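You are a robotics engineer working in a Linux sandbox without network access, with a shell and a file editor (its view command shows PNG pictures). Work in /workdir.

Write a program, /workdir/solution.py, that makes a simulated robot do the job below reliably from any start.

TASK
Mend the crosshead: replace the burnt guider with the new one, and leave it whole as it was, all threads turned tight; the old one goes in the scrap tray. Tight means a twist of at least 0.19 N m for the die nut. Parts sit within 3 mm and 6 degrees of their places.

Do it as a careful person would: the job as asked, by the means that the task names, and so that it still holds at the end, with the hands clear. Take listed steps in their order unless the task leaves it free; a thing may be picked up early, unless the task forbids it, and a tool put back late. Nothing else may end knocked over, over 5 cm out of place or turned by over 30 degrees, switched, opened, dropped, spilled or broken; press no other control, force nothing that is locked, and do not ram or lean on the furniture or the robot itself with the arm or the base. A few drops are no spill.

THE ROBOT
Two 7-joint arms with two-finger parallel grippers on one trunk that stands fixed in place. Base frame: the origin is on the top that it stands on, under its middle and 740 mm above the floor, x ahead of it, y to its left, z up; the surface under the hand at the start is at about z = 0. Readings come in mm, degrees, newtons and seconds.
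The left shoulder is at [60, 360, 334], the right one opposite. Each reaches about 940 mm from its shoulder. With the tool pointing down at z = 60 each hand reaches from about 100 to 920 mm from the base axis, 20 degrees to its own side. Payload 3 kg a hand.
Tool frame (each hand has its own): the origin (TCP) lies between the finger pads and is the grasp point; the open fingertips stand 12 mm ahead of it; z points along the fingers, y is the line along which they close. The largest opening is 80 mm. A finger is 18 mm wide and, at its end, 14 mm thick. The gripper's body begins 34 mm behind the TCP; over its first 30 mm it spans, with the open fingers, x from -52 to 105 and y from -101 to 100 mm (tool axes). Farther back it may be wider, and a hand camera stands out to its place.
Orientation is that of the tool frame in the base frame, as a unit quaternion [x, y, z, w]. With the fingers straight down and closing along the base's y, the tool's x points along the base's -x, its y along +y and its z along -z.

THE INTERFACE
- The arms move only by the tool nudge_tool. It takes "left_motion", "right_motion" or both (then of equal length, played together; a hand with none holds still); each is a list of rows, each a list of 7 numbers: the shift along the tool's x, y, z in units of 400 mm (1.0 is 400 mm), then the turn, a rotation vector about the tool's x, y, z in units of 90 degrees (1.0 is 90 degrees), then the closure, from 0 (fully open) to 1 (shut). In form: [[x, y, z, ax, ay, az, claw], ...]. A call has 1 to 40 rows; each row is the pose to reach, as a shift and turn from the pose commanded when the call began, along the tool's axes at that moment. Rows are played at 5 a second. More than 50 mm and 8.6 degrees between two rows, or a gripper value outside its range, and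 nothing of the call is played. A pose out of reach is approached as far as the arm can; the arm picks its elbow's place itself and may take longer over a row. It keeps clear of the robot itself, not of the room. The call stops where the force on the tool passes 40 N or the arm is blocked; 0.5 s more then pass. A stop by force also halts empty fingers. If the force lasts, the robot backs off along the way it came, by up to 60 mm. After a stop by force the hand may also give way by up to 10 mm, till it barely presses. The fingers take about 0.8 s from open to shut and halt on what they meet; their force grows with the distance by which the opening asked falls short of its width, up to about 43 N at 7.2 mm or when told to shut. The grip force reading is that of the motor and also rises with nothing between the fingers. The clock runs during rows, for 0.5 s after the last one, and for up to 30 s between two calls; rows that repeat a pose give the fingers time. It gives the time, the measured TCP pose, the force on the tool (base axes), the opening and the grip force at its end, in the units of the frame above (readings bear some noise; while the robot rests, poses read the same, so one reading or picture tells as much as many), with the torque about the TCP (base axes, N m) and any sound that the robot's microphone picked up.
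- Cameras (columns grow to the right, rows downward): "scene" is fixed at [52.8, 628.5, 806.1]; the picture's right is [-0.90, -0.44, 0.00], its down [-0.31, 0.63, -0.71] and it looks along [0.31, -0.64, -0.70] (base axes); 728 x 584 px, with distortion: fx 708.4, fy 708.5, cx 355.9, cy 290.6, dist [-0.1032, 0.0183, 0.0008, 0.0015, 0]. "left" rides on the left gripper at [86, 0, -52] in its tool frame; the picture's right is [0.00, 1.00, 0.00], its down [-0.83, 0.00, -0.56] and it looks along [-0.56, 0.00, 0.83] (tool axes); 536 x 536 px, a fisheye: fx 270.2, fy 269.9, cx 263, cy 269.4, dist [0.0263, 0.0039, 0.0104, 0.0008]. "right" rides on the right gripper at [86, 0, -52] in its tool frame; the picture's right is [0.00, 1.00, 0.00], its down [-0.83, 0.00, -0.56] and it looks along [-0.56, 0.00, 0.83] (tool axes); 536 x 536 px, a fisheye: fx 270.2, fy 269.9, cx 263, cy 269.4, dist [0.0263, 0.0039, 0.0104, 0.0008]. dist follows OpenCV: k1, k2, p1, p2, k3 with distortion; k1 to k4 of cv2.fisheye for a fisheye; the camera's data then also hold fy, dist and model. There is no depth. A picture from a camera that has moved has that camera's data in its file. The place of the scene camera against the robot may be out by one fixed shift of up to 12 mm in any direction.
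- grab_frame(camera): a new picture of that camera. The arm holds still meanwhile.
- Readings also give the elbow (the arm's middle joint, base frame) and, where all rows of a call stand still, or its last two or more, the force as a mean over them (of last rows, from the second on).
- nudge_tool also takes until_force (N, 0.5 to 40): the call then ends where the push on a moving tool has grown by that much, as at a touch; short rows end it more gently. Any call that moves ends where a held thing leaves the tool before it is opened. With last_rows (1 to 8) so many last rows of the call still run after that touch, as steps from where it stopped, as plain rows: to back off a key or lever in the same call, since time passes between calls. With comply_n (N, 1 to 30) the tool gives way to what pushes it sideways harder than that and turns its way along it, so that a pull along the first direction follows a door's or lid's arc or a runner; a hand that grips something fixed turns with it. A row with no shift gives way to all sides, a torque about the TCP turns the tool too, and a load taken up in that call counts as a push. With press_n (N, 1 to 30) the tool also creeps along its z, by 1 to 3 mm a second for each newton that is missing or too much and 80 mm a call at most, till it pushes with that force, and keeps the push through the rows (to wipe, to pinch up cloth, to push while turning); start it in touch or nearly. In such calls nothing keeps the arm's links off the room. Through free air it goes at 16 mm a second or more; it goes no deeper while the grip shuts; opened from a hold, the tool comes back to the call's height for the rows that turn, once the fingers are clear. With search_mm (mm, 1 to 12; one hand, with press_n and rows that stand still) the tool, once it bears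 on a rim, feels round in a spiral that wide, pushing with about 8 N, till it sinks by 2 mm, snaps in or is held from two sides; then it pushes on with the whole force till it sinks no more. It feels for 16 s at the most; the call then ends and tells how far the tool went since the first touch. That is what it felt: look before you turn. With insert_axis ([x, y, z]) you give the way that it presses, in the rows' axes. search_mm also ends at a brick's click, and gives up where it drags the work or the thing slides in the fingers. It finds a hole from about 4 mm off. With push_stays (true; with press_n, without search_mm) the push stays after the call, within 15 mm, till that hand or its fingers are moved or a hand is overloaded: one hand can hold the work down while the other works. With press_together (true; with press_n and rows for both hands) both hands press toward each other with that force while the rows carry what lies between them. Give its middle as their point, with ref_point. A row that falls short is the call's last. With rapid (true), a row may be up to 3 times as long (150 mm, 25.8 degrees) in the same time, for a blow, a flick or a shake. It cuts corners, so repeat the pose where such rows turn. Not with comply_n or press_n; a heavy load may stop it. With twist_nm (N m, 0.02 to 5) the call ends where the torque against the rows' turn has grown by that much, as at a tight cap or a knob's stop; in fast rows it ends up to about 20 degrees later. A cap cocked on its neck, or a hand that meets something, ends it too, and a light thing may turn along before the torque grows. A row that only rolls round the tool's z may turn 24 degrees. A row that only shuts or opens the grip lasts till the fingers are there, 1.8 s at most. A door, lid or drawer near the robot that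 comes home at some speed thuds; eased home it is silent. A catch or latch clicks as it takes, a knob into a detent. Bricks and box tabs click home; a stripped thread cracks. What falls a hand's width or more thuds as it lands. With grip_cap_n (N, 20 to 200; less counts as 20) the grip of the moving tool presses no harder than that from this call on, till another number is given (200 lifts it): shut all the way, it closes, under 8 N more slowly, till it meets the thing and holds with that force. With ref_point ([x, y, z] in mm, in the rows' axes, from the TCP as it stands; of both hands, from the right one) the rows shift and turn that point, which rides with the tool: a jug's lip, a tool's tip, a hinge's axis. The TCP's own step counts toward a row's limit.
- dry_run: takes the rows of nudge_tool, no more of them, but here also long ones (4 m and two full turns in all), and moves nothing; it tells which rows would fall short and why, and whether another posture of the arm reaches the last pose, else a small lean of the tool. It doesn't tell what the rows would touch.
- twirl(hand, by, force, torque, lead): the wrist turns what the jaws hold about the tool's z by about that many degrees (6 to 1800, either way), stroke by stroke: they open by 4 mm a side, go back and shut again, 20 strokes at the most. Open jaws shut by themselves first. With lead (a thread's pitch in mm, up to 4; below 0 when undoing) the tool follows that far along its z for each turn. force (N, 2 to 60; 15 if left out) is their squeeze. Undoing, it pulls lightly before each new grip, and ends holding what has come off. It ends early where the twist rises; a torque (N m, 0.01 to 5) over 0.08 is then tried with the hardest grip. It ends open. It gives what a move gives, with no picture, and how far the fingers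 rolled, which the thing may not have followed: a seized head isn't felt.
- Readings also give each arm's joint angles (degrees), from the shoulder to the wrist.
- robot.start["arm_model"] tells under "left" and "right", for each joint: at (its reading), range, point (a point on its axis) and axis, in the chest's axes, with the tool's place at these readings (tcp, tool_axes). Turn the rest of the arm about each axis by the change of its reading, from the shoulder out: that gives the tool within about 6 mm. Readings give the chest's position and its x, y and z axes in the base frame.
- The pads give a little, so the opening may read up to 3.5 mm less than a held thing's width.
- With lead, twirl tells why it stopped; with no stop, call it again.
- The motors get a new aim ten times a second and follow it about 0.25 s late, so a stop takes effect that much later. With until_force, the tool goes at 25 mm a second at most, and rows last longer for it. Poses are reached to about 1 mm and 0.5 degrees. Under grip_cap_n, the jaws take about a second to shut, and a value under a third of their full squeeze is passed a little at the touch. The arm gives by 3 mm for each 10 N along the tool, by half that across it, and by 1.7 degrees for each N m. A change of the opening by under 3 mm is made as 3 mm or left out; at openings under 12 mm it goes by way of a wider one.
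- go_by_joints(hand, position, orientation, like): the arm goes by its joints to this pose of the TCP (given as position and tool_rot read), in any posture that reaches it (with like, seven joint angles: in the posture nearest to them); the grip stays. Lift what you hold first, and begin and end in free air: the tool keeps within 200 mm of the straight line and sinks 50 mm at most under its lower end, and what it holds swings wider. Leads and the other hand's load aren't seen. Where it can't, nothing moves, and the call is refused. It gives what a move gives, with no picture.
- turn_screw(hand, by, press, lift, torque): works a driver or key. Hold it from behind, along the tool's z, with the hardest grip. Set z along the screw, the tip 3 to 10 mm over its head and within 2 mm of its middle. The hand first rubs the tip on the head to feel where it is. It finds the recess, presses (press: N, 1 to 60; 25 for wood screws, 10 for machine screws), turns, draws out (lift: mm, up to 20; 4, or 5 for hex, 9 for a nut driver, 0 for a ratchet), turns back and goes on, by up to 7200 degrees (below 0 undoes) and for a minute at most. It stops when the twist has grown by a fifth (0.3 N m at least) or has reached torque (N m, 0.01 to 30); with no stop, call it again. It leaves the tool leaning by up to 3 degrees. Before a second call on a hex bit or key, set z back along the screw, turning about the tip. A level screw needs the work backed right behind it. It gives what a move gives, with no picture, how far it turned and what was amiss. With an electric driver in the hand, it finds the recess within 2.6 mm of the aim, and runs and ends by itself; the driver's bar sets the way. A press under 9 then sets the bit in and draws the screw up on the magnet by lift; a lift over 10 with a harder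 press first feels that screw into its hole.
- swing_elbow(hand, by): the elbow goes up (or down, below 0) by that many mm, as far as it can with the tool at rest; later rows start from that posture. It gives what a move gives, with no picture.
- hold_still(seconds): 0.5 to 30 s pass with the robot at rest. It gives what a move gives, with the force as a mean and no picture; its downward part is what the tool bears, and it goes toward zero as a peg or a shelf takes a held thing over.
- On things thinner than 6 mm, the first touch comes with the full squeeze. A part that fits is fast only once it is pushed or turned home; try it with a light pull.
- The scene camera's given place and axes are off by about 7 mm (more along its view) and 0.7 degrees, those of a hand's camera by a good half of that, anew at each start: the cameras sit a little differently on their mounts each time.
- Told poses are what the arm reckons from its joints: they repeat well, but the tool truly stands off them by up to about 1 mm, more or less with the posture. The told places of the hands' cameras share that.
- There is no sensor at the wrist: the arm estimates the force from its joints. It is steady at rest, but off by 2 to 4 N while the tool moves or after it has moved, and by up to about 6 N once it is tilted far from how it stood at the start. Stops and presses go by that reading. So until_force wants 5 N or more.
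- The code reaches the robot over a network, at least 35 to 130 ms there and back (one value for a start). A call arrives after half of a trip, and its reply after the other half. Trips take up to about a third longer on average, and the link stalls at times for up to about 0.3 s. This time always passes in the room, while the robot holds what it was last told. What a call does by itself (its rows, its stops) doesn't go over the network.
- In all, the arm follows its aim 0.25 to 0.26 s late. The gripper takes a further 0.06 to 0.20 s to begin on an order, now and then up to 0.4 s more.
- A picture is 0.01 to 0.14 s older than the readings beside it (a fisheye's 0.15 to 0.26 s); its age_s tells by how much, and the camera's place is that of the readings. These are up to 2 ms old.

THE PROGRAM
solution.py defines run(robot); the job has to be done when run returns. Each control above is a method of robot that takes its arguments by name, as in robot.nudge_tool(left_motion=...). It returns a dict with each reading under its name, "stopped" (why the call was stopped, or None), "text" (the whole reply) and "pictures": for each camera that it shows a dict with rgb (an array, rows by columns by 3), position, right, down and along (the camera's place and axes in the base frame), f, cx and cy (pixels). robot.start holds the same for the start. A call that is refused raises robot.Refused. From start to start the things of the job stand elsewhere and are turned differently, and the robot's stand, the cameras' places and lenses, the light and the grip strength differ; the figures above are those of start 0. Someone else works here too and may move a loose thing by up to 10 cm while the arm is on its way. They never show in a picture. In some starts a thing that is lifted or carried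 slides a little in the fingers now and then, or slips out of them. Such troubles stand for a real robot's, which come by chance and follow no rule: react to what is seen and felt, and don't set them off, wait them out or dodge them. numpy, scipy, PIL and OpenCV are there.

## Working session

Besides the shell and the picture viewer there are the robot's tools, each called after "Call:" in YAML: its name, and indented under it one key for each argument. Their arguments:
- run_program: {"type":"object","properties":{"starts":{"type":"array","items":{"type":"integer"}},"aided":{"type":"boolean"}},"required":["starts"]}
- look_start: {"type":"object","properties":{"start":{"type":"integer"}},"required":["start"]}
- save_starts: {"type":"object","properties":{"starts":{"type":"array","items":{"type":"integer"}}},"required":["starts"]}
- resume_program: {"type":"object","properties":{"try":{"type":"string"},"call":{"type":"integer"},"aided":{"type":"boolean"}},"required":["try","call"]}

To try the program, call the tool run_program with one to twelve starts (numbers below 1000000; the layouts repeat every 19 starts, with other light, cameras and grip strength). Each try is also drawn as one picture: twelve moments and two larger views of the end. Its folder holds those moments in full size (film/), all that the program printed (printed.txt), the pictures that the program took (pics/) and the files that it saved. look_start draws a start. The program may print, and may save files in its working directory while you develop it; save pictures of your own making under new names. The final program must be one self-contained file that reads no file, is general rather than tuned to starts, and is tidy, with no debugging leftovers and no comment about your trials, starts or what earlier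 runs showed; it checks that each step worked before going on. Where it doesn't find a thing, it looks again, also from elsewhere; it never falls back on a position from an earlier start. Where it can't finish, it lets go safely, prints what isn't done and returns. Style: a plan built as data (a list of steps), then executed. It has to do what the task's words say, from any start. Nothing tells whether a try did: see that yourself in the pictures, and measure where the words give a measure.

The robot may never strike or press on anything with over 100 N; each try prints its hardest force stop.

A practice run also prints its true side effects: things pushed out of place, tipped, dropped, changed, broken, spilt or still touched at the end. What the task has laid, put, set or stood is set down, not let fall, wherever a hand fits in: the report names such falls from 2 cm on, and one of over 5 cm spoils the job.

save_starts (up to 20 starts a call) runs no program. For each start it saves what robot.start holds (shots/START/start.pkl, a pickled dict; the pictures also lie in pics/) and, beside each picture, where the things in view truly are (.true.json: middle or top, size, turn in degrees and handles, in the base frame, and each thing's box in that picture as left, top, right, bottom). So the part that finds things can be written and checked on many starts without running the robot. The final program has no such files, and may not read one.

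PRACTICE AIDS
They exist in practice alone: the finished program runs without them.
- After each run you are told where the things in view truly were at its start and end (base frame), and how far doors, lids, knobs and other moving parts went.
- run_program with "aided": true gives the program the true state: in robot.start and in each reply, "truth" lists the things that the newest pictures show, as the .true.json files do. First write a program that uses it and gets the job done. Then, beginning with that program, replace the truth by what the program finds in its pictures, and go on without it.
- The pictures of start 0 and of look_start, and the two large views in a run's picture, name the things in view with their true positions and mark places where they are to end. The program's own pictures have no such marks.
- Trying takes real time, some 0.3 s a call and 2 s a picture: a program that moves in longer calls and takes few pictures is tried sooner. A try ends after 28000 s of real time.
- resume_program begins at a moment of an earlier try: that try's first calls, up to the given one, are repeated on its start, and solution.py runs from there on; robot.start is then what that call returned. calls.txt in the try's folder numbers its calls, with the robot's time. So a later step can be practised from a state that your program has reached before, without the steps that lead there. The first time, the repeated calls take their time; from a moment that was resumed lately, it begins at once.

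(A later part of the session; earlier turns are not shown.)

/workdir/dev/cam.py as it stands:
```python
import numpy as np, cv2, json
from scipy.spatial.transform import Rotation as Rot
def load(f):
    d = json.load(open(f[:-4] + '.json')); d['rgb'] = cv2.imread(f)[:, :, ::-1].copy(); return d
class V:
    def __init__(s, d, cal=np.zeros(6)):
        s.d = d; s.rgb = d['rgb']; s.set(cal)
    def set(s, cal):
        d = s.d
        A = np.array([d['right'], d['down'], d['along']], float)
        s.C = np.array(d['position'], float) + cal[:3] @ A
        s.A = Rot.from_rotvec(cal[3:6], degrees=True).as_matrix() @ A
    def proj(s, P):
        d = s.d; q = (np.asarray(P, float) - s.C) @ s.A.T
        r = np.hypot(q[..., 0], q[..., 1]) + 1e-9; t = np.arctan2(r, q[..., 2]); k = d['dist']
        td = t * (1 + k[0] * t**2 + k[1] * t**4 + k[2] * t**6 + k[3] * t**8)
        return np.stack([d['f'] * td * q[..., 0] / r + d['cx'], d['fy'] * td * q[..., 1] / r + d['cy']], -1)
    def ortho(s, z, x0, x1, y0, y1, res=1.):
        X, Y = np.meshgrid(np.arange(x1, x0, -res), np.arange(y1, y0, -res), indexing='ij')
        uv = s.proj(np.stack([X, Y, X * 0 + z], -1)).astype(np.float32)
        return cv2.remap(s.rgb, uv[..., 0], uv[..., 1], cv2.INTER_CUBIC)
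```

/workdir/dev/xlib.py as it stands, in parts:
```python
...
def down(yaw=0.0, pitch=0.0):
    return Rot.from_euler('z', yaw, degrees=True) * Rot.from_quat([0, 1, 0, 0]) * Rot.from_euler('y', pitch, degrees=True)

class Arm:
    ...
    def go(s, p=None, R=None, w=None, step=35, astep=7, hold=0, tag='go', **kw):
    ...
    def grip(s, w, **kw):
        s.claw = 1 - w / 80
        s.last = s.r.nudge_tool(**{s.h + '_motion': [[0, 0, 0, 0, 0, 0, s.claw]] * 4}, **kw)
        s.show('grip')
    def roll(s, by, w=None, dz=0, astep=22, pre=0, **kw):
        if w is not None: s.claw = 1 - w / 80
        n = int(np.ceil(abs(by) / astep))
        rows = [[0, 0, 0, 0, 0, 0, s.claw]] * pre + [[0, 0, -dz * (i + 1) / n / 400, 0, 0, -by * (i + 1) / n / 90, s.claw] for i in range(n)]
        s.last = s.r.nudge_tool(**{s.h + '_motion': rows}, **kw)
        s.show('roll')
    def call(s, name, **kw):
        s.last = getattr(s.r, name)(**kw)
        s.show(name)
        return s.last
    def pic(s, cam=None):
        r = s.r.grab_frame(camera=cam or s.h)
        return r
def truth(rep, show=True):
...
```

Call:
run_program:
  starts: [16]
  aided: true

```text
start 16: the program ran to its end; ended at 18 s after 254 calls; force stops 0; side effects: none; picture: runs/007_start16/film.png
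truly, at the start (base frame, mm): new guider middle [99.0, -186.0, 25.0], turned 130.0 degrees; crosshead die middle [255.0, 50.0, 130.0], turned -90.0 degrees; pressure ring middle [255.0, 50.0, 139.0], turned -90.0 degrees; die nut middle [255.0, 50.0, 115.0], turned -90.0 degrees; scrap top [287.0, -119.0, 4.0], turned 108.0 degrees; leaflet middle [516.0, 142.0, 133.0], turned -98.0 degrees
truly, at the end (base frame, mm): new guider middle [99.0, -186.0, 25.0], turned 130.0 degrees; crosshead die middle [255.0, 50.0, 130.0], turned -90.0 degrees; pressure ring middle [255.0, 50.0, 139.0], turned -90.0 degrees; die nut middle [255.0, 50.0, 115.0], turned -90.0 degrees; scrap top [287.0, -119.0, 4.0], turned 108.0 degrees; scrap tray middle [287.0, -119.0, 18.0], turned 108.0 degrees; leaflet middle [516.0, 142.0, 133.0], turned -98.0 degrees
go t 3.0 p [299.6, 519.5, 419.7] e [-0.3 -0.1  0. ] F [0.6, -0.7, 0.7] M [-0.06, 0.05, -0.04] w 80.1 0.1 q7 -17.5 
go t 5.9 p [329.9, -29.9, 330.4] e [ 0.   0.1 45.2] F [-1.9, 0.1, -2.9] M [0.05, -0.25, 0.09] w 80.1 0.0 q7 -2.5 
{'stopped': None, 'text': 'right hand would fall short: row 1, 2 (row 1: joint 2, 4 at its end (1 is at the shoulder); short by 72.0 mm and 24.0 degrees; another posture of the arm reaches the last pose)', 'right hand would fall short': 'row 1, 2 (row 1: joint 2, 4 at its end (1 is at the shoulder); short by 72.0 mm and 24.0 degrees; another posture of the arm reaches the last pose)', 'truth': [{'name': 'new guider', 'centre': [99.0, -186.0, 25.0], 'size': [18.0, 18.0, 50.0], 'yaw': 130.0, 'tilt': 0, 'foot_top_z': [0.0, 50.0]}, {'name': 'crosshead die', 'centre': [255.0, 50.0, 130.0], 'size': [26.0, 26.0, 34.0], 'yaw': -90.0, 'tilt': 0, 'foot_top_z': [113.0, 147.0]}, {'name': 'pressure ring', 'centre':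 [255.0, 50.0, 139.0], 'size': [38.0, 38.0, 11.0], 'yaw': -90.0, 'tilt': 0, 'foot_top_z': [133.0, 144.0]}, {'name': 'die nut', 'centre': [255.0, 50.0, 115.0], 'size': [52.0, 52.0, 72.0], 'yaw': -90.0, 'tilt': 0, 'foot_top_z': [79.0, 151.0]}, {'name': 'scrap', 'top': [287.0, -119.0, 4.0], 'size': [114.0, 94.0], 'yaw': 108.0}, {'name': 'scrap tray', 'centre': [287.0, -119.0, 18.0], 'size': [120.0, 100.0, 35.0], 'yaw': 108.0, 'tilt': 0, 'foot_top_z': [0.0, 35.0]}, {'name': 'leaflet', 'centre': [516.0, 142.0, 133.0], 'size': [420.0, 193.0, 265.0], 'yaw': -98.0, 'tilt': 0, 'foot_top_z': [0.0, 265.0]}], 'pictures': {}}
99 -186  | p0: uuuuuuu | p25: uu..uuu | p-25: xuuuuu.
146 -116  | p0: ....... | p25: u....uu | p-25: .uuuu..
151 -37  | p0: x...... | p25: ....... | p-25: uxx....
329 -267  | p0: .....xx | p25: .....uu | p-25: .uu....
270 -140  | p0: ....... | p25: .....xu | p-25: .uuu...
200 -200  | p0: uuuuuuu | p25: u...uuu | p-25: xuuuu..
186 153  | p0: ....... | p25: ....u.. | p-25: u......
100 0  | p0: ux.x... | p25: x..xxxx | p-25: uuxx...
100 200  | p0: uuuuuuu | p25: uxuuuuu | p-25: uuu..uu
200 300  | p0: uuxuxxu | p25: xxxuuuu | p-25: uuuu..x
400 380  | p0: uuuuuuu | p25: .uuuu.. | p-25: u....uu
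300 -400  | p0: uuuuuuu | p25: ...uuuu | p-25: uuuu...
```

View /workdir/pics/m.png

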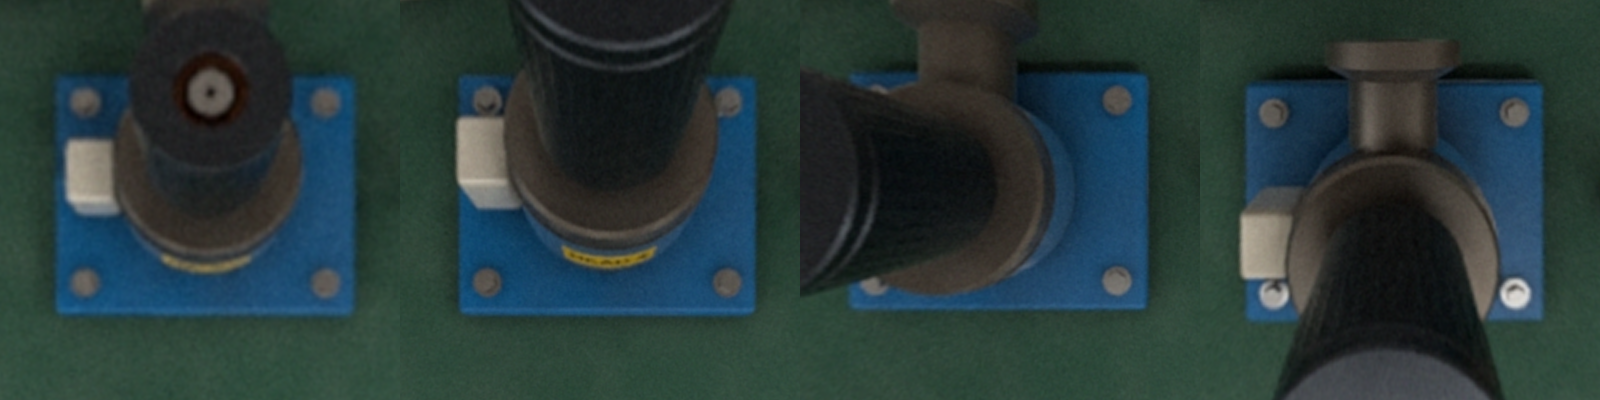

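```bash
cd /workdir; f=$(find . -name dry.txt | head -1); echo $f; python3 - $f <<'EOF'
import sys,re
for l in open(sys.argv[1]):
    x,y,yaw,p,t=eval(l)
    if (x,y) in [(99,-186),(200,-200),(100,200),(400,380),(146,-116)] and yaw in (0,90,180) and p in (0,25):
        t=t.replace('right hand would fall short: ','').replace(' (1 is at the shoulder)','').replace('another posture of the arm reaches the last pose','ALT')
        print(x,y,yaw,p,t[:150])
EOF
```

```text
./runs/007_start16/dry.txt
99 -186 0 0 row 1, 2 (row 1: joint 2, 4 at its end; short by 72.0 mm and 10.0 degrees; no clear posture reaches the last pose from here; it does with the tool tur
99 -186 90 0 row 1, 2 (row 1: joint 2, 4 at its end; short by 72.0 mm and 10.0 degrees; no clear posture reaches the last pose from here; it does with the tool tur
99 -186 180 0 row 1, 2 (row 1: joint 2, 4 at its end; short by 72.0 mm and 31.0 degrees; no clear posture reaches the last pose from here; it does with the tool tur
99 -186 0 25 row 1, 2 (row 1: joint 2, 4 at its end; short by 18.0 mm and 3.0 degrees; no clear posture reaches the last pose from here; it does with the tool turn
99 -186 90 25 every row is in reach
99 -186 180 25 row 1, 2 (row 1: the arm would meet the robot's body; short by 73.0 mm and 32.0 degrees; no clear posture reaches the last pose from here; it does wit
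146 -116 0 0 every row is in reach
146 -116 90 0 every row is in reach
146 -116 180 0 every row is in reach
146 -116 0 25 every row is in reach
146 -116 90 25 every row is in reach
146 -116 180 25 row 1, 2 (row 1: the arm would meet the robot's body; short by 15.0 mm and 9.0 degrees; ALT)
200 -200 0 0 row 1, 2 (row 1: joint 2, 4 at its end; short by 30.0 mm and 5.0 degrees; ALT)
200 -200 90 0 row 1, 2 (row 1: joint 2, 4 at its end; short by 30.0 mm and 5.0 degrees; ALT)
200 -200 180 0 row 1, 2 (row 1: joint 2, 4 at its end; short by 30.0 mm and 15.0 degrees; ALT)
200 -200 0 25 every row is in reach
200 -200 90 25 every row is in reach
200 -200 180 25 row 1, 2 (row 1: the arm would meet the robot's body; short by 61.0 mm and 32.0 degrees; ALT)
100 200 0 0 row 1, 2 (row 1: the arm would meet the other arm; short by 68.0 mm and 9.0 degrees; no clear posture reaches the last pose from here)
100 200 90 0 row 1, 2 (row 1: the arm would meet the other arm; short by 30.0 mm and 4.0 degrees; ALT)
100 200 180 0 row 1, 2 (row 1: the arm would meet the other arm; short by 47.0 mm and 17.0 degrees; no clear posture reaches the last pose from here)
100 200 0 25 row 2 (row 2: the arm would meet the robot's body; short by 101.0 mm and 0.0 degrees; no clear posture reaches the last pose from here; it does with t
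100 200 90 25 row 1, 2 (row 1: the arm would meet the other arm; short by 81.0 mm and 11.0 degrees; no clear posture reaches the last pose from here; it does with t
100 200 180 25 row 1, 2 (row 1: the arm would meet the other arm; short by 80.0 mm and 31.0 degrees; no clear posture reaches the last pose from here)
400 380 0 0 row 1, 2 (row 1: the arm is stretched; short by 12.0 mm and 1.0 degrees; no clear posture reaches the last pose from here; it does with the tool turne
400 380 90 0 row 1, 2 (row 1: the arm is stretched; short by 12.0 mm and 1.0 degrees; no clear posture reaches the last pose from here; it does with the tool turne
400 380 180 0 row 1, 2 (row 1: the arm is stretched; short by 12.0 mm and 3.0 degrees; no clear posture reaches the last pose from here; it does with the tool turne
400 380 0 25 row 1, 2 (row 1: the arm is stretched; short by 59.0 mm and 7.0 degrees; no clear posture reaches the last pose from here)
400 380 90 25 row 1, 2 (row 1: the arm is stretched; short by 95.0 mm and 11.0 degrees; no clear posture reaches the last pose from here)
400 380 180 25 every row is in reach
```

```bash
cd /workdir; cat > dev/geo.py <<'EOF'
import sys; sys.path.insert(0,'/workdir/dev')
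from cam import *
import glob
from scipy.optimize import least_squares
from scipy.ndimage import map_coordinates
def match(v, P, T, L):
    u = v.proj(P); t = v.proj(P + 0.1 * T) - u; t /= np.linalg.norm(t, axis=1)[:, None] + 1e-12
    n = np.c_[-t[:, 1], t[:, 0]]; s = np.arange(-L - 1, L + 1.01, .25)
    if not hasattr(v, 'g'): v.g = cv2.GaussianBlur(np.log(v.rgb.astype(np.float32) + 15), (0, 0), 0.6)
    prof = 0
    for k in (-1.5, 0, 1.5):
        q = (u[:, None] + s[None, :, None] * n[:, None] + k * t[:, None]).astype(np.float32)
        prof = prof + cv2.remap(v.g, q[..., 0], q[..., 1], cv2.INTER_CUBIC) / 3
    g = np.linalg.norm(prof[:, 8:] - prof[:, :-8], axis=2); s = s[4:-4]
    i = np.argmax(g * np.exp(-.5 * (s / L) ** 2), 1)
    return n, u + s[i][:, None] * n, g[np.arange(len(i)), i]
def circ(c, r, a0=0, a1=360, n=40):
    a = np.radians(np.linspace(a0, a1, n, endpoint=False)); e = np.c_[np.cos(a), np.sin(a), 0 * a]
    return np.array(c) + r * e, np.c_[-e[:, 1], e[:, 0], 0 * a]
def show(v, curves, centre, half, sc):
    u0 = np.round(v.proj(np.array(centre, float))).astype(int) - half
    m = cv2.warpAffine(v.rgb, np.float32([[sc, 0, -u0[0] * sc], [0, sc, -u0[1] * sc]]), (int(2 * half * sc),) * 2, flags=cv2.INTER_CUBIC)
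    m = (255 * (m / 255.) ** 0.7).astype(np.uint8)
    for P in curves:
        for u in (v.proj(P) - u0) * sc: cv2.circle(m, tuple(int(round(x)) for x in u), 1, (255, 0, 255), -1)
    return m[:, :, ::-1]
if __name__ == '__main__':
    fs = sorted(glob.glob('runs/004_start5/pics/*right.png'))[1:5] + ['runs/005_start5/pics/069_right.png', 'runs/006_start5/pics/149_right.png', 'runs/005_start5/pics/104_right.png','runs/005_start5/pics/124_right.png']
    vs = [V(load(f)) for f in fs]
    c = np.array([305, 150, 0.])
    def feats(x, v):
        hx, hy, zt, bx, by, bz, br = x[6:13]; out = []
        o = c + [x[13], x[14], 0]
        for sx in (-1, 1):
            for sy in (-1, 1): out.append(circ(o + [sx * bx, sy * by, bz], br, n=12))
        k = np.linspace(-.9, .9, 25)
        for s in (-1, 1):
            z = 0 if s * (v.C[0] - o[0]) > hx else zt
            out.append((o + np.c_[0 * k + s * hx, k * hy, 0 * k + z], np.tile([0, 1., 0], (25, 1))))
            z = 0 if s * (v.C[1] - o[1]) > hy else zt
            out.append((o + np.c_[k * hx, 0 * k + s * hy, 0 * k + z], np.tile([1., 0, 0], (25, 1))))
        if v in vs[:5]:
            out.append(circ(o + [0, 0, 147], x[15], n=24))
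        return np.vstack([a for a, b in out]), np.vstack([b for a, b in out])
    x = np.array([0, 0, 0, 0, 0, 0, 60, 75, 10, 45, 60, 12, 7, 0, 0, 7.])
    for L in (8, 6, 4, 3, 2, 2, 1.5):
        obs = []
        for v in vs:
            v.set(x[:6]); P, T = feats(x, v); obs.append(match(v, P, T, L))
        def res(x):
            r = []
            for v, (n, u, g) in zip(vs, obs):
                v.set(x[:6]); r.append(((v.proj(feats(x, v)[0]) - u) * n).sum(1) * (g > .2))
            return np.r_[np.concatenate(r), (x[6:] - [60, 75, 10, 45, 60, 12, 7, 0, 0, 7]) * (3 if L > 3 else .2)]
        s = least_squares(res, x, loss='cauchy', f_scale=L / 5); x = s.x
        print(L, x.round(2), np.median(abs(s.fun[s.fun != 0])).round(2))
    np.save('dev/cal5.npy', x[:6])
    for v in vs: v.set(x[:6])
    cv2.imwrite('pics/m.png', np.hstack([show(v, [feats(x, v)[0]], c + [0, 0, 50], 125, 2) for v in vs[1:4]]))
EOF
python3 dev/geo.py
```

```text
8 [ 3.810e+00 -6.000e-01 -3.310e+00  6.000e-02  1.700e-01  2.000e-01
  5.969e+01  7.507e+01  1.063e+01  4.495e+01  6.004e+01  1.356e+01
  6.810e+00  1.320e+00  7.000e-02  6.890e+00] 0.6
6 [ 4.350e+00 -4.800e-01 -3.350e+00  4.000e-02  2.400e-01  2.700e-01
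  5.966e+01  7.497e+01  1.105e+01  4.494e+01  6.003e+01  1.338e+01
  7.280e+00  1.430e+00 -2.000e-02  7.390e+00] 0.47
4 [ 4.380e+00 -5.100e-01 -3.440e+00  6.000e-02  2.300e-01  3.000e-01
  5.964e+01  7.493e+01  1.124e+01  4.495e+01  6.001e+01  1.340e+01
  7.310e+00  1.430e+00 -6.000e-02  7.400e+00] 0.43
3 [ 4.390e+00 -5.400e-01 -3.510e+00  8.000e-02  2.300e-01  3.000e-01
  5.958e+01  7.488e+01  1.149e+01  4.495e+01  5.998e+01  1.355e+01
  7.320e+00  1.440e+00 -7.000e-02  7.420e+00] 0.3
2 [ 4.4  -0.52 -3.52  0.08  0.23  0.3  59.58 74.88 11.48 44.94 59.96 13.58
  7.33  1.45 -0.08  7.41] 0.25
2 [ 4.41 -0.51 -3.55  0.08  0.23  0.3  59.58 74.88 11.52 44.94 59.95 13.62
  7.33  1.45 -0.08  7.41] 0.25
1.5 [ 4.420e+00 -4.900e-01 -3.500e+00  7.000e-02  2.300e-01  3.100e-01
  5.957e+01  7.487e+01  1.151e+01  4.493e+01  5.994e+01  1.361e+01
  7.330e+00  1.460e+00 -9.000e-02  7.410e+00] 0.24
```

View /workdir/pics/m.png

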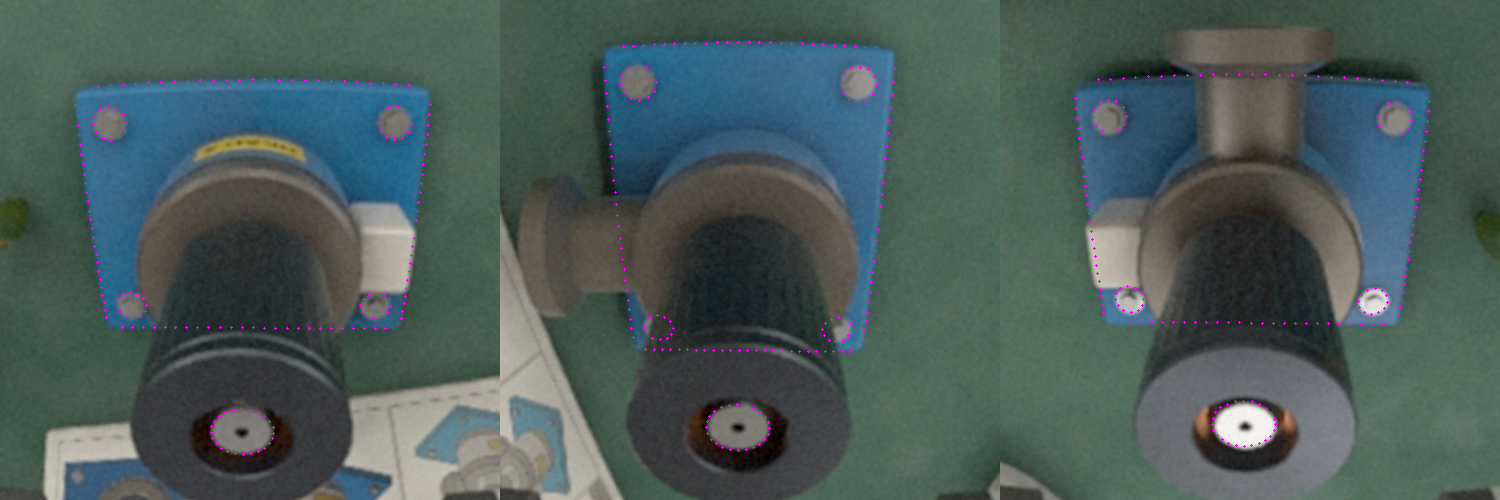

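```bash
cd /workdir; cat > dev/g2.py <<'EOF'
from geo import *
np.set_printoptions(suppress=True, linewidth=200)
fs = sorted(glob.glob('runs/004_start5/pics/*right.png'))[1:5] + sorted(glob.glob('runs/002_start5/pics/*right.png'))[1:3]+ ['runs/005_start5/pics/069_right.png', 'runs/006_start5/pics/147_right.png','runs/006_start5/pics/149_right.png']
c = np.array([305, 150, 0.])
for f in fs:
    v = V(load(f))
    def feats(v):
        hx, hy, zt, bx, by, bz, br = 59.7, 74.8, 11.5, 45, 60, 13.6, 7.3; out = []; o = c
        for sx in (-1, 1):
            for sy in (-1, 1): out.append(circ(o + [sx * bx, sy * by, bz], br, n=16))
        k = np.linspace(-.9, .9, 25)
        for s in (-1, 1):
            z = 0 if s * (v.C[0] - o[0]) > hx else zt
            out.append((o + np.c_[0 * k + s * hx, k * hy, 0 * k + z], np.tile([0, 1., 0], (25, 1))))
            z = 0 if s * (v.C[1] - o[1]) > hy else zt
            out.append((o + np.c_[k * hx, 0 * k + s * hy, 0 * k + z], np.tile([1., 0, 0], (25, 1))))
        if '006_start' not in f: out.append(circ(o + [0, 0, 147], 7.4, n=40))
        return np.vstack([a for a, b in out]), np.vstack([b for a, b in out])
    x0 = np.load('dev/cal5.npy'); x = x0.copy()
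    for L in (4, 3, 2, 1.5):
        v.set(x); P, T = feats(v); n, u, g = match(v, P, T, L)
        def res(x):
            v.set(x); return np.r_[((v.proj(P) - u) * n).sum(1) * (g > .2)]
        s = least_squares(res, x, loss='cauchy', f_scale=L / 5); x = s.x
    v.set(x); C = v.C.copy(); A = v.A.copy(); v.set(x0)
    print(f[5:], v.d['position'], v.d['age_s'], x.round(2), 'world d', (C - v.C).round(2), Rot.from_matrix(A.T @ v.A).as_rotvec(degrees=True).round(2))
EOF
python3 dev/g2.py
```

```text
004_start5/pics/003_right.png [219.5, 149.8, 381.9] 0.247 [ 4.53 -1.83 -3.6   0.04  0.23  0.21] world d [-1.16  0.11 -0.67] [ 0.05  0.03 -0.09]
004_start5/pics/006_right.png [219.3, 150.2, 235.6] 0.24 [ 4.67 -1.12 -4.26 -0.1   0.21  0.22] world d [-0.95  0.25  0.27] [ 0.06  0.17 -0.07]
004_start5/pics/008_right.png [306.9, 63.7, 236.2] 0.219 [ 5.61 -0.37 -3.06  0.13  0.15  0.1 ] world d [-1.19  0.34 -0.31] [ 0.06  0.18 -0.13]
004_start5/pics/010_right.png [392.3, 151.6, 236.4] 0.245 [ 4.15  0.07 -2.51  0.12  0.25 -0.03] world d [-1.02  0.26 -0.51] [-0.17  0.05 -0.29]
002_start5/pics/003_right.png [219.5, 150.3, 351.7] 0.244 [ 3.79 -1.46 -3.4  -0.02  0.35  0.25] world d [-0.75 -0.62 -0.63] [-0.06  0.09 -0.12]
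002_start5/pics/006_right.png [219.1, 150.0, 231.0] 0.233 [ 4.48 -1.38 -3.57 -0.1   0.32  0.23] world d [-0.77  0.06 -0.45] [-0.04  0.18 -0.12]
005_start5/pics/069_right.png [221.3, 150.8, 251.5] 0.225 [ 3.77 -0.22 -2.78 -0.34  0.43  0.22] world d [ 0.63 -0.65 -0.45] [-0.12  0.41 -0.19]
006_start5/pics/147_right.png [219.9, 150.8, 221.1] 0.232 [ 5.51  0.77 -4.41 -0.5   0.56  0.4 ] world d [0.53 1.09 1.46] [-0.32  0.57 -0.11]
006_start5/pics/149_right.png [219.4, 150.8, 162.2] 0.245 [ 6.22  0.87 -3.71 -0.96  0.59  0.44] world d [1.02 1.8  0.93] [-0.38  1.03 -0.1 ]
```

```bash
cd /workdir; cat > dev/g3.py <<'EOF'
from geo import *
from scipy.ndimage import maximum_filter
np.set_printoptions(suppress=True, linewidth=200)
cal = np.load('dev/cal5.npy')
def score(v, c, R, Z, half=None):
    g = cv2.GaussianBlur(np.log(v.rgb.astype(np.float32) + 15), (0, 0), 0.6)
    gx = cv2.Sobel(g, cv2.CV_32F, 1, 0) / 8; gy = cv2.Sobel(g, cv2.CV_32F, 0, 1) / 8
    az = np.arctan2(v.C[1] - c[1], v.C[0] - c[0])
    a = az + np.radians(np.linspace(-180, 180, 48, endpoint=False) if half is None else np.linspace(-75, 75, 30) + half)
    e = np.c_[np.cos(a), np.sin(a), 0 * a]; t = np.c_[-e[:, 1], e[:, 0], 0 * a]
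    P = np.array([c[0], c[1], 0]) + R[None, :, None, None] * e + Z[:, None, None, None] * np.array([0, 0, 1.])
    u = v.proj(P); d = v.proj(P + .1 * t) - u; d /= np.linalg.norm(d, axis=-1)[..., None]
    sh = u.shape[:3]; u = u.reshape(-1, sh[2], 2).astype(np.float32); d = d.reshape(-1, sh[2], 2)
    X = cv2.remap(gx, u[..., 0], u[..., 1], 1); Y = cv2.remap(gy, u[..., 0], u[..., 1], 1)
    return np.sqrt(np.linalg.norm(-X * d[..., 1:] + Y * d[..., :1], axis=-1)).mean(-1).reshape(sh[:2])
def peaks(f, c, rr, zz, ref, n=6):
    v = V(load(f), cal); c = np.array(c, float)
    if ref:
        best = max(((score(v, c + [dx, dy], np.arange(ref[0]-1,ref[0]+1,.25), np.array([ref[1]])).max(), dx, dy) for dx in np.arange(-2.5, 2.6, .25) for dy in np.arange(-2.5, 2.6, .25)))
        c += best[1:]
    R = np.arange(*rr, .25); Z = np.arange(*zz, .5); print(f[5:], c)
    for half in (None, 0, 180):
        S = score(v, c, R, Z, half); m = (S == maximum_filter(S, 5)); i = np.argwhere(m); i = i[np.argsort(-S[m])[:n]]
        print('   ', half, ' '.join(f'(r{R[b]:.1f} z{Z[a]:.1f} {S[a,b]:.2f})' for a, b in i))
if __name__=='__main__':
    peaks('runs/004_start5/pics/010_right.png', (306.4, 150), (1, 50), (60, 155), (7.4, 147), 7)
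    peaks('runs/005_start5/pics/069_right.png', (306, 150), (1, 24), (80, 155), (7.4, 147), 7)
    peaks('runs/005_start5/pics/087_right.png', (306, 150), (1, 24), (80, 155), (7.4, 147), 7)
    peaks('runs/005_start5/pics/106_right.png', (306, 150), (5, 24), (80, 125), (13.7, 121), 7)
    peaks('runs/006_start5/pics/149_right.png', (306, 150), (4, 50), (55, 100), (6.3, 84), 7)
    peaks('runs/006_start5/pics/147_right.png', (306, 150), (4, 50), (55, 100), (6.3, 84), 7)
    peaks('runs/005_start5/pics/120_right.png', (341, -308), (5, 24), (0, 40), (13.7, 36), 6)
EOF
python3 dev/g3.py
```

```text
004_start5/pics/010_right.png [305.65 149.5 ]Traceback (most recent call last):
  File "/workdir/dev/g3.py", line 26, in <module>
    peaks('runs/004_start5/pics/010_right.png', (306.4, 150), (1, 50), (60, 155), (7.4, 147), 7)
    ~~~~~^^^^^^^^^^^^^^^^^^^^^^^^^^^^^^^^^^^^^^^^^^^^^^^^^^^^^^^^^^^^^^^^^^^^^^^^^^^^^^^^^^^^^^^
  File "/workdir/dev/g3.py", line 23, in peaks
    S = score(v, c, R, Z, half); m = (S == maximum_filter(S, 5)); i = np.argwhere(m); i = i[np.argsort(-S[m])[:n]]
  File "/workdir/dev/g3.py", line 14, in score
    X = cv2.remap(gx, u[..., 0], u[..., 1], 1); Y = cv2.remap(gy, u[..., 0], u[..., 1], 1)
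cv2.error: OpenCV(4.12.0) /io/opencv/modules/imgproc/src/imgwarp.cpp:1713: error: (-215:Assertion failed) dst.cols < SHRT_MAX && dst.rows < SHRT_MAX && src.cols < SHRT_MAX && src.rows < SHRT_MAX in function 'remap'
```

```bash
cd /workdir; python3 - <<'EOF'
s=open('dev/g3.py').read()
s=s.replace("u = u.reshape(-1, sh[2], 2).astype(np.float32); d = d.reshape(-1, sh[2], 2)","u = u.reshape(sh[0], -1, 2).astype(np.float32); d = d.reshape(sh[0], -1, 2)").replace("axis=-1)).mean(-1).reshape(sh[:2])","axis=-1)).reshape(sh).mean(-1)")
open('dev/g3.py','w').write(s)
EOF
python3 dev/g3.py
```

```text
004_start5/pics/010_right.png [305.65 149.5 ]
    None (r7.5 z147.0 1.01) (r1.0 z147.0 0.93) (r8.8 z145.5 0.75) (r1.0 z154.0 0.71) (r12.2 z150.5 0.68) (r11.0 z151.5 0.68) (r1.0 z139.0 0.66)
    0 (r7.2 z146.5 1.01) (r1.0 z147.0 0.94) (r1.2 z139.5 0.91) (r1.0 z154.5 0.78) (r9.8 z147.0 0.72) (r1.0 z137.0 0.66) (r12.5 z153.0 0.62)
    180 (r7.2 z147.5 1.05) (r1.2 z153.5 0.97) (r3.0 z152.0 0.97) (r2.2 z152.5 0.97) (r1.0 z147.0 0.95) (r1.0 z137.5 0.84) (r11.5 z151.0 0.77)
005_start5/pics/069_right.png [306.   151.25]
    None (r1.0 z147.5 0.94) (r19.2 z143.5 0.65) (r7.8 z147.0 0.58) (r18.2 z145.0 0.55) (r1.5 z114.0 0.52) (r1.0 z112.0 0.50) (r22.2 z80.0 0.50)
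    0 (r1.0 z147.5 0.95) (r22.2 z80.0 0.69) (r1.2 z113.5 0.69) (r19.2 z143.5 0.69) (r18.8 z90.0 0.65) (r21.0 z96.0 0.63) (r6.2 z121.5 0.59)
    180 (r1.0 z148.0 0.94) (r1.0 z110.5 0.66) (r18.8 z144.0 0.66) (r1.0 z145.0 0.63) (r7.0 z148.0 0.59) (r1.0 z81.5 0.51) (r1.0 z135.5 0.50)
005_start5/pics/087_right.png [306.5 151. ]
    None (r1.2 z147.5 0.89) (r13.5 z133.0 0.56) (r7.8 z147.0 0.50) (r22.2 z80.0 0.47) (r1.0 z112.0 0.45) (r18.5 z89.0 0.45) (r17.8 z86.0 0.44)
    0 (r1.0 z147.5 0.91) (r13.2 z132.5 0.73) (r22.5 z80.0 0.67) (r18.8 z90.0 0.64) (r1.0 z113.5 0.62) (r21.0 z95.5 0.61) (r9.8 z126.5 0.57)
    180 (r1.0 z148.0 0.92) (r1.0 z145.0 0.61) (r1.0 z111.0 0.58) (r12.8 z146.0 0.55) (r8.2 z146.5 0.54) (r14.0 z144.5 0.54) (r14.8 z143.5 0.54)
005_start5/pics/106_right.png [305.25 149.75]
    None (r13.0 z121.0 0.72) (r9.8 z116.0 0.51) (r10.8 z118.0 0.46) (r15.5 z118.0 0.45) (r23.0 z80.0 0.45) (r16.5 z117.0 0.45) (r10.8 z123.5 0.45)
    0 (r13.2 z121.5 0.75) (r10.5 z117.5 0.70) (r23.0 z80.0 0.61) (r18.2 z89.0 0.59) (r7.8 z114.0 0.58) (r21.0 z94.0 0.58) (r18.5 z120.0 0.56)
    180 (r13.0 z121.0 0.73) (r7.0 z119.0 0.47) (r5.0 z121.5 0.47) (r10.8 z112.5 0.45) (r18.5 z124.5 0.44) (r5.0 z82.0 0.43) (r9.2 z114.5 0.42)
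006_start5/pics/149_right.png [307.5 149.5]
    None (r6.0 z84.0 0.84) (r21.2 z90.0 0.55) (r20.5 z72.0 0.52) (r4.5 z85.5 0.50) (r9.8 z57.0 0.48) (r4.0 z81.5 0.47) (r40.8 z71.0 0.44)
    0 (r6.2 z84.5 0.82) (r21.0 z73.0 0.80) (r9.5 z57.0 0.63) (r8.0 z55.0 0.61) (r4.0 z91.5 0.56) (r40.5 z70.0 0.50) (r42.2 z60.5 0.47)
    180 (r6.0 z84.0 0.88) (r21.2 z90.0 0.68) (r7.8 z99.5 0.52) (r8.8 z99.0 0.52) (r12.5 z96.5 0.52) (r11.8 z97.0 0.52) (r10.2 z98.0 0.51)
006_start5/pics/147_right.png [306.   150.25]
    None (r5.8 z84.0 0.77) (r20.5 z91.0 0.59) (r21.0 z74.0 0.54) (r4.2 z87.0 0.51) (r17.8 z65.0 0.50) (r19.2 z68.5 0.50) (r14.2 z90.0 0.49)
    0 (r20.5 z72.5 0.85) (r5.0 z82.5 0.75) (r21.2 z93.5 0.55) (r4.0 z59.0 0.51) (r4.0 z98.0 0.49) (r41.5 z61.5 0.48) (r39.0 z78.0 0.43)
    180 (r4.8 z86.0 0.85) (r20.8 z90.5 0.65) (r14.2 z90.0 0.62) (r10.5 z95.5 0.52) (r7.8 z99.0 0.48) (r5.5 z89.0 0.48) (r14.5 z70.5 0.45)
005_start5/pics/120_right.png [ 340.25 -309.25]
    None (r13.0 z36.0 0.69) (r9.8 z31.0 0.58) (r9.2 z29.5 0.57) (r11.0 z26.5 0.46) (r16.5 z31.5 0.46) (r19.0 z36.0 0.45)
    0 (r13.5 z37.0 0.75) (r10.5 z32.0 0.71) (r8.0 z28.5 0.61) (r6.0 z25.5 0.61) (r18.5 z35.0 0.56) (r6.5 z15.5 0.47)
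    180 (r13.5 z35.5 0.69) (r9.8 z28.5 0.62) (r5.0 z34.5 0.58) (r5.0 z36.5 0.57) (r7.5 z34.0 0.56) (r5.0 z12.0 0.53)
```

```bash
cd /workdir/dev; cat > e7.py <<'EOF'
def search(a, tag, mm=3, n=10):
    a.last = a.r.nudge_tool(right_motion=[[0, 0, 0, 0, 0, 0, a.claw]] * 2, press_n=n, search_mm=mm)
    a.show(tag); print('    ', a.last['stopped']); tr(a.last)
def tr(r, names=('burnt guider', 'die carrier', 'crosshead die', 'pressure ring', 'die nut')):
    d = truth(r, False)
    print('   T', '; '.join(f"{n[-5:]} {[int(v) for v in d[n]['centre']]} y{d[n]['yaw']:.0f} t{d[n]['tilt']}" for n in names if n in d))
def run(robot):
    a = Arm(robot, 'right')
    c = np.array([305.5, 149.7])
    a.roll(-220)
    a.go([340, -230, 220], down(0), step=45)
    a.go([340, -230, 56], down(0))
    a.go([340, -230, 40], down(0), until_force=5)
    a.grip(80)
    a.go([340, -230, 200], down(0))
    a.go([*c, 200], down(0), step=45)
    a.go([*c, 115], down(0), w=60, hold=1); a.pic()
    a.grip(0); tr(a.pic())
    a.go([*c, 135], step=8)
    a.go([*c, 175], hold=1); tr(a.pic())
    a.go([180, -10 + 100, 175], hold=1);  a.go([190, 30, 175], hold=1)
    a.go([190, 30, 40]); a.go([190, 30, 20], until_force=5); tr(a.pic())
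    a.grip(60)
    a.go([190, 30, 90], hold=1); tr(a.pic())
    a.go([190, 30, 175]); a.go([*c, 175])
    a.go([*c, 104], w=40); a.grip(0); a.go([*c, 120], step=8, hold=1); a.pic()
    a.go([c[0] + 2, c[1] + 1, 117], hold=1)
    search(a, 'guider'); a.pic()
    a.grip(40); tr(a.last)
    a.go([*c, 175], hold=1); a.pic(); a.go([190, 30, 175], w=60); a.go([190, 30, 30], hold=1); a.grip(0); a.pic()
    a.go([190, 30, 175]); a.go([*c, 175], hold=1); tr(a.pic())
    a.go([c[0] + 1.5, c[1] - 1.5, 158], hold=1)
    a.go([c[0] + 1.5, c[1] - 1.5, 123], until_force=6); tr(a.pic())
    search(a, 'stack'); a.pic()
    a.grip(60); tr(a.last)
    a.go([*c, 200], hold=1); a.pic()
    a.go([340, -230, 200], step=45, w=80); a.go([340, -230, 110], hold=1); a.pic(); a.go([340, -230, 49], hold=1); a.grip(0); a.pic()
    a.go([340, -230, 215]); a.go([*c, 215], step=45, hold=1); a.roll(200); tr(a.pic())
    a.go([c[0] + 1, c[1] - 0.5, 205], hold=1)
    a.go([c[0] + 1, c[1] - 0.5, 142], until_force=6); tr(a.pic())
    search(a, 'nut', n=8); a.pic()
EOF
cat xlib.py e7.py > ../solution.py
```

```text
(no output)
```

Call:
resume_program:
  try: "004_start5"
  call: 42
  aided: true

```text
start 5: the program ran to its end; ended at 177 s after 64 calls; force stops 0; side effects: xh nut is still touched; picture: runs/008_start5/film.png
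truly, at the start (base frame, mm): new guider middle [301.0, 36.0, 25.0], turned -127.0 degrees; crosshead die middle [305.0, 150.0, 130.0], turned -90.0 degrees; pressure ring middle [305.0, 150.0, 139.0], turned -90.0 degrees; die nut middle [305.0, 150.0, 115.0], turned -90.0 degrees; scrap top [364.0, -88.0, 4.0], turned -112.0 degrees; leaflet middle [509.0, 241.0, 133.0], turned -81.0 degrees; scrap tray middle [364.0, -88.0, 18.0], turned -112.0 degrees
truly, at the end (base frame, mm): new guider middle [301.0, 36.0, 25.0], turned -127.0 degrees; die carrier middle [305.0, 150.0, 103.0], turned -85.0 degrees; crosshead die middle [306.0, 150.0, 130.0], turned -85.0 degrees; pressure ring middle [305.0, 150.0, 139.0], turned -85.0 degrees; die nut middle [305.0, 150.0, 123.0], turned -9.0 degrees; scrap top [364.0, -88.0, 4.0], turned -112.0 degrees; leaflet middle [509.0, 241.0, 133.0], turned -81.0 degrees; scrap tray middle [364.0, -88.0, 18.0], turned -112.0 degrees
11.5, 5.6, 5.3] M [0.15, 0.32, 0.12] w 37.8 26.8 q7 80.4 
      ['the right tool went since the first touch: [0.5, 0.3, -0.2]']
     None
   T uider [305, 150, 99] y-89 t0; rrier [306, 150, 103] y-85 t1; d die [306, 150, 130] y-85 t1;  ring [306, 150, 139] y-85 t1; e nut [341, -230, 36] y151 t0
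grip t 151.7 p [306.2, 149.6, 114.4] e [ 0.3 -0.1  4.1] F [0.7, -0.8, 2.1] M [0.04, 0.14, -0.05] w 60.0 0.1 q7 80.3 
   T rrier [305, 150, 103] y-85 t0; d die [306, 150, 130] y-85 t0;  ring [305, 150, 139] y-85 t0; e nut [341, -230, 36] y151 t0
go t 153.1 p [310.0, 146.1, 196.7] e [-0.2 -0.6  3.7] F [-0.1, 1.3, 1.0] M [-0.08, 0.07, -0.09] w 60.0 0.2 q7 73.5 
go t 155.5 p [340.4, -230.0, 198.5] e [ 0.1 -0.5  3.7] F [-0.2, 0.1, 1.0] M [-0.02, 0.14, 0.04] w 80.0 0.1 q7 7.9 
go t 156.9 p [340.3, -230.0, 110.3] e [-0.2 -0.5  3.7] F [0.6, 0.6, 1.9] M [-0.14, 0.03, 0.15] w 80.0 0.2 q7 10.7 
go t 158.4 p [339.8, -229.9, 49.5] e [-0.2 -0.5  3.7] F [0.3, 1.8, 2.1] M [-0.36, 0.22, 0.21] w 80.0 0.0 q7 48.2 
grip t 160.3 p [339.5, -230.4, 49.2] e [-0.1 -0.3  3.6] F [-0.3, 0.4, 3.8] M [-0.15, 0.16, 0.15] w 51.6 27.0 q7 47.8 
go t 162.3 p [339.6, -229.5, 214.3] e [-0.2 -0.3  3.6] F [1.7, -0.3, -4.4] M [0.06, 0.2, -0.04] w 51.6 27.2 q7 4.1 
go t 164.9 p [304.9, 149.5, 217.1] e [-0.2 -0.3  3.7] F [1.0, 0.0, -3.8] M [0.09, 0.12, 0.1] w 51.6 27.5 q7 77.1 
roll t 167.5 p [305.5, 149.1, 215.9] e [   0.3    0.4 -156.5] F [-0.9, 0.6, -3.1] M [0.0, -0.05, 0.08] w 51.6 27.4 q7 -102.3 
   T rrier [305, 150, 103] y-85 t0; d die [306, 150, 130] y-85 t0;  ring [305, 150, 139] y-85 t0; e nut [305, 149, 203] y-9 t1
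go t 168.6 p [305.7, 149.7, 205.4] e [   0.2    0.4 -156.2] F [1.2, 0.9, -3.1] M [-0.14, 0.19, 0.21] w 51.6 27.2 q7 -102.2 
go t 171.7 p [306.8, 149.3, 142.0] e [   0.2    0.4 -156.1] F [0.8, 0.2, -1.0] M [-0.14, 0.23, 0.29] w 51.6 26.5 q7 -99.9 
   T rrier [305, 150, 103] y-85 t0; d die [306, 150, 130] y-85 t0;  ring [305, 150, 139] y-85 t0; e nut [306, 149, 129] y-9 t1
nut t 176.5 p [305.9, 150.0, 136.7] e [   0.1    0.4 -156.1] F [1.0, -1.1, 0.7] M [0.0, 0.36, 0.25] w 51.6 27.0 q7 -99.7 stopped in row 2 (right hand): it sank and bears again, or is held from two
      ['the right tool went since the first touch: [0.0, 0.0, 0.0]']
     stopped in row 2 (right hand): it sank and bears again, or is held from two sides; the commanded pose is now the measured one
   T rrier [305, 150, 103] y-85 t0; d die [306, 150, 130] y-85 t0;  ring [305, 150, 139] y-85 t0; e nut [305, 150, 123] y-9 t0
```

```bash
cd /workdir; d=$(ls -d runs/* | tail -1); echo $d; cat $d/printed.txt | grep -vE "^(go|roll|grip).*q7 [-0-9.]* $" | cut -c1-330 | head -28; ls $d/pics/*.png | xargs -n1 basename | tr '\n' ' '; tail -1 $d/calls.txt
```

```text
runs/008_start5
go t 83.9 p [340.4, -231.2, 48.9] e [-0.2  0.1  0.1] F [0.8, 0.4, -3.1] M [-0.12, 0.12, 0.12] w 51.8 26.6 q7 34.2 stopped in row 1 (right hand): the force on the tool changed by as much as 
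   T rrier [305, 150, 103] y-90 t0; d die [305, 150, 130] y-90 t0;  ring [305, 150, 139] y-90 t0; e nut [341, -230, 36] y151 t0
   T uider [305, 150, 99] y-90 t0; rrier [305, 151, 163] y-90 t0; d die [305, 151, 190] y-90 t0;  ring [305, 151, 198] y-90 t0; e nut [341, -230, 36] y151 t0
go t 101.4 p [190.6, 30.0, 30.1] e [-0.1 -0.1  0. ] F [-0.4, 0.9, -2.1] M [-0.06, 0.04, 0.11] w 37.8 26.9 q7 101.4 stopped in row 1 (right hand): the force on the tool changed by as much as 
   T rrier [189, 30, 18] y-90 t0; d die [189, 31, 45] y-90 t0;  ring [189, 31, 54] y-90 t0; e nut [341, -230, 36] y151 t0
   T rrier [189, 30, 18] y-90 t0; d die [189, 31, 45] y-90 t0;  ring [189, 31, 54] y-90 t0; e nut [341, -230, 36] y151 t0
guider t 116.6 p [305.9, 149.9, 104.3] e [ 0.1 -0.1 -0. ] F [-0.3, -1.2, 2.6] M [0.02, 0.09, 0.18] w 17.2 27.2 q7 82.8 stopped in row 2 (right hand): it sank and bears again, or is held from two
      ['the right tool went since the first touch: [-1.7, -0.9, -11.5]']
     stopped in row 2 (right hand): it sank and bears again, or is held from two sides; the commanded pose is now the measured one
   T uider [305, 150, 99] y-90 t0; rrier [189, 30, 18] y-90 t0; d die [189, 31, 45] y-90 t0;  ring [189, 31, 54] y-90 t0; e nut [341, -230, 36] y151 t0
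   T uider [305, 150, 99] y-90 t0; rrier [189, 30, 18] y-90 t0; d die [189, 31, 45] y-90 t0;  ring [189, 31, 54] y-90 t0; e nut [341, -230, 36] y151 t0
   T uider [305, 150, 99] y-90 t0; rrier [305, 151, 164] y-90 t0; d die [305, 151, 191] y-90 t0;  ring [305, 151, 199] y-90 t0; e nut [341, -230, 36] y151 t0
   T uider [305, 150, 99] y-89 t0; rrier [306, 149, 112] y-90 t0; d die [306, 149, 139] y-90 t0;  ring [306, 149, 147] y-90 t0; e nut [341, -230, 36] y151 t0
stack t 149.6 p [306.3, 149.5, 114.4] e [ 0.3 -0.1  4.1] F [-11.5, 5.6, 5.3] M [0.15, 0.32, 0.12] w 37.8 26.8 q7 80.4 
      ['the right tool went since the first touch: [0.5, 0.3, -0.2]']
     None
   T uider [305, 150, 99] y-89 t0; rrier [306, 150, 103] y-85 t1; d die [306, 150, 130] y-85 t1;  ring [306, 150, 139] y-85 t1; e nut [341, -230, 36] y151 t0
   T rrier [305, 150, 103] y-85 t0; d die [306, 150, 130] y-85 t0;  ring [305, 150, 139] y-85 t0; e nut [341, -230, 36] y151 t0
   T rrier [305, 150, 103] y-85 t0; d die [306, 150, 130] y-85 t0;  ring [305, 150, 139] y-85 t0; e nut [305, 149, 203] y-9 t1
   T rrier [305, 150, 103] y-85 t0; d die [306, 150, 130] y-85 t0;  ring [305, 150, 139] y-85 t0; e nut [306, 149, 129] y-9 t1
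nut t 176.5 p [305.9, 150.0, 136.7] e [   0.1    0.4 -156.1] F [1.0, -1.1, 0.7] M [0.0, 0.36, 0.25] w 51.6 27.0 q7 -99.7 stopped in row 2 (right hand): it sank and bears again, or is held from two
      ['the right tool went since the first touch: [0.0, 0.0, 0.0]']
     stopped in row 2 (right hand): it sank and bears again, or is held from two sides; the commanded pose is now the measured one
   T rrier [305, 150, 103] y-85 t0; d die [306, 150, 130] y-85 t0;  ring [305, 150, 139] y-85 t0; e nut [305, 150, 123] y-9 t0
056_right.png 067_right.png 070_right.png 073_right.png 079_right.png 083_right.png 090_right.png 094_right.png 097_right.png 102_right.png 105_right.png 109_right.png 112_right.png 115_right.png 118_right.png 122_right.png 127_right.png 130_right.png 133_right.png 106 176.6 s grab_frame
```

```bash
cd /workdir/dev; sed -n '1,7p' e7.py > e8.py; sed -i 's/^def run.*//' e8.py; cat >> e8.py <<'EOF'
N = ('die nut',)
def run(robot):
    a = Arm(robot, 'right')
    a.go(a.p + [0, 0, -0.5])
    for i in range(6):
        a.roll(-200, dz=-1.1, twist_nm=0.35); tr(a.last, N)
        a.grip(62)
        a.roll(200)
        a.grip(0)
    print('call mark')
    for i in range(3):
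        a.roll(-200, dz=-1.1, astep=8, twist_nm=0.3); tr(a.last, N); print(a.last['stopped'])
        if a.last['stopped']: break
        a.grip(62)
        a.roll(200)
        a.grip(0)
    a.call('hold_still', seconds=0.6)
    for i in range(8):
        a.roll(-2, astep=1); tr(a.last, N)
    a.pic()
EOF
cat xlib.py e8.py > ../solution.py
```

```text
(no output)
```

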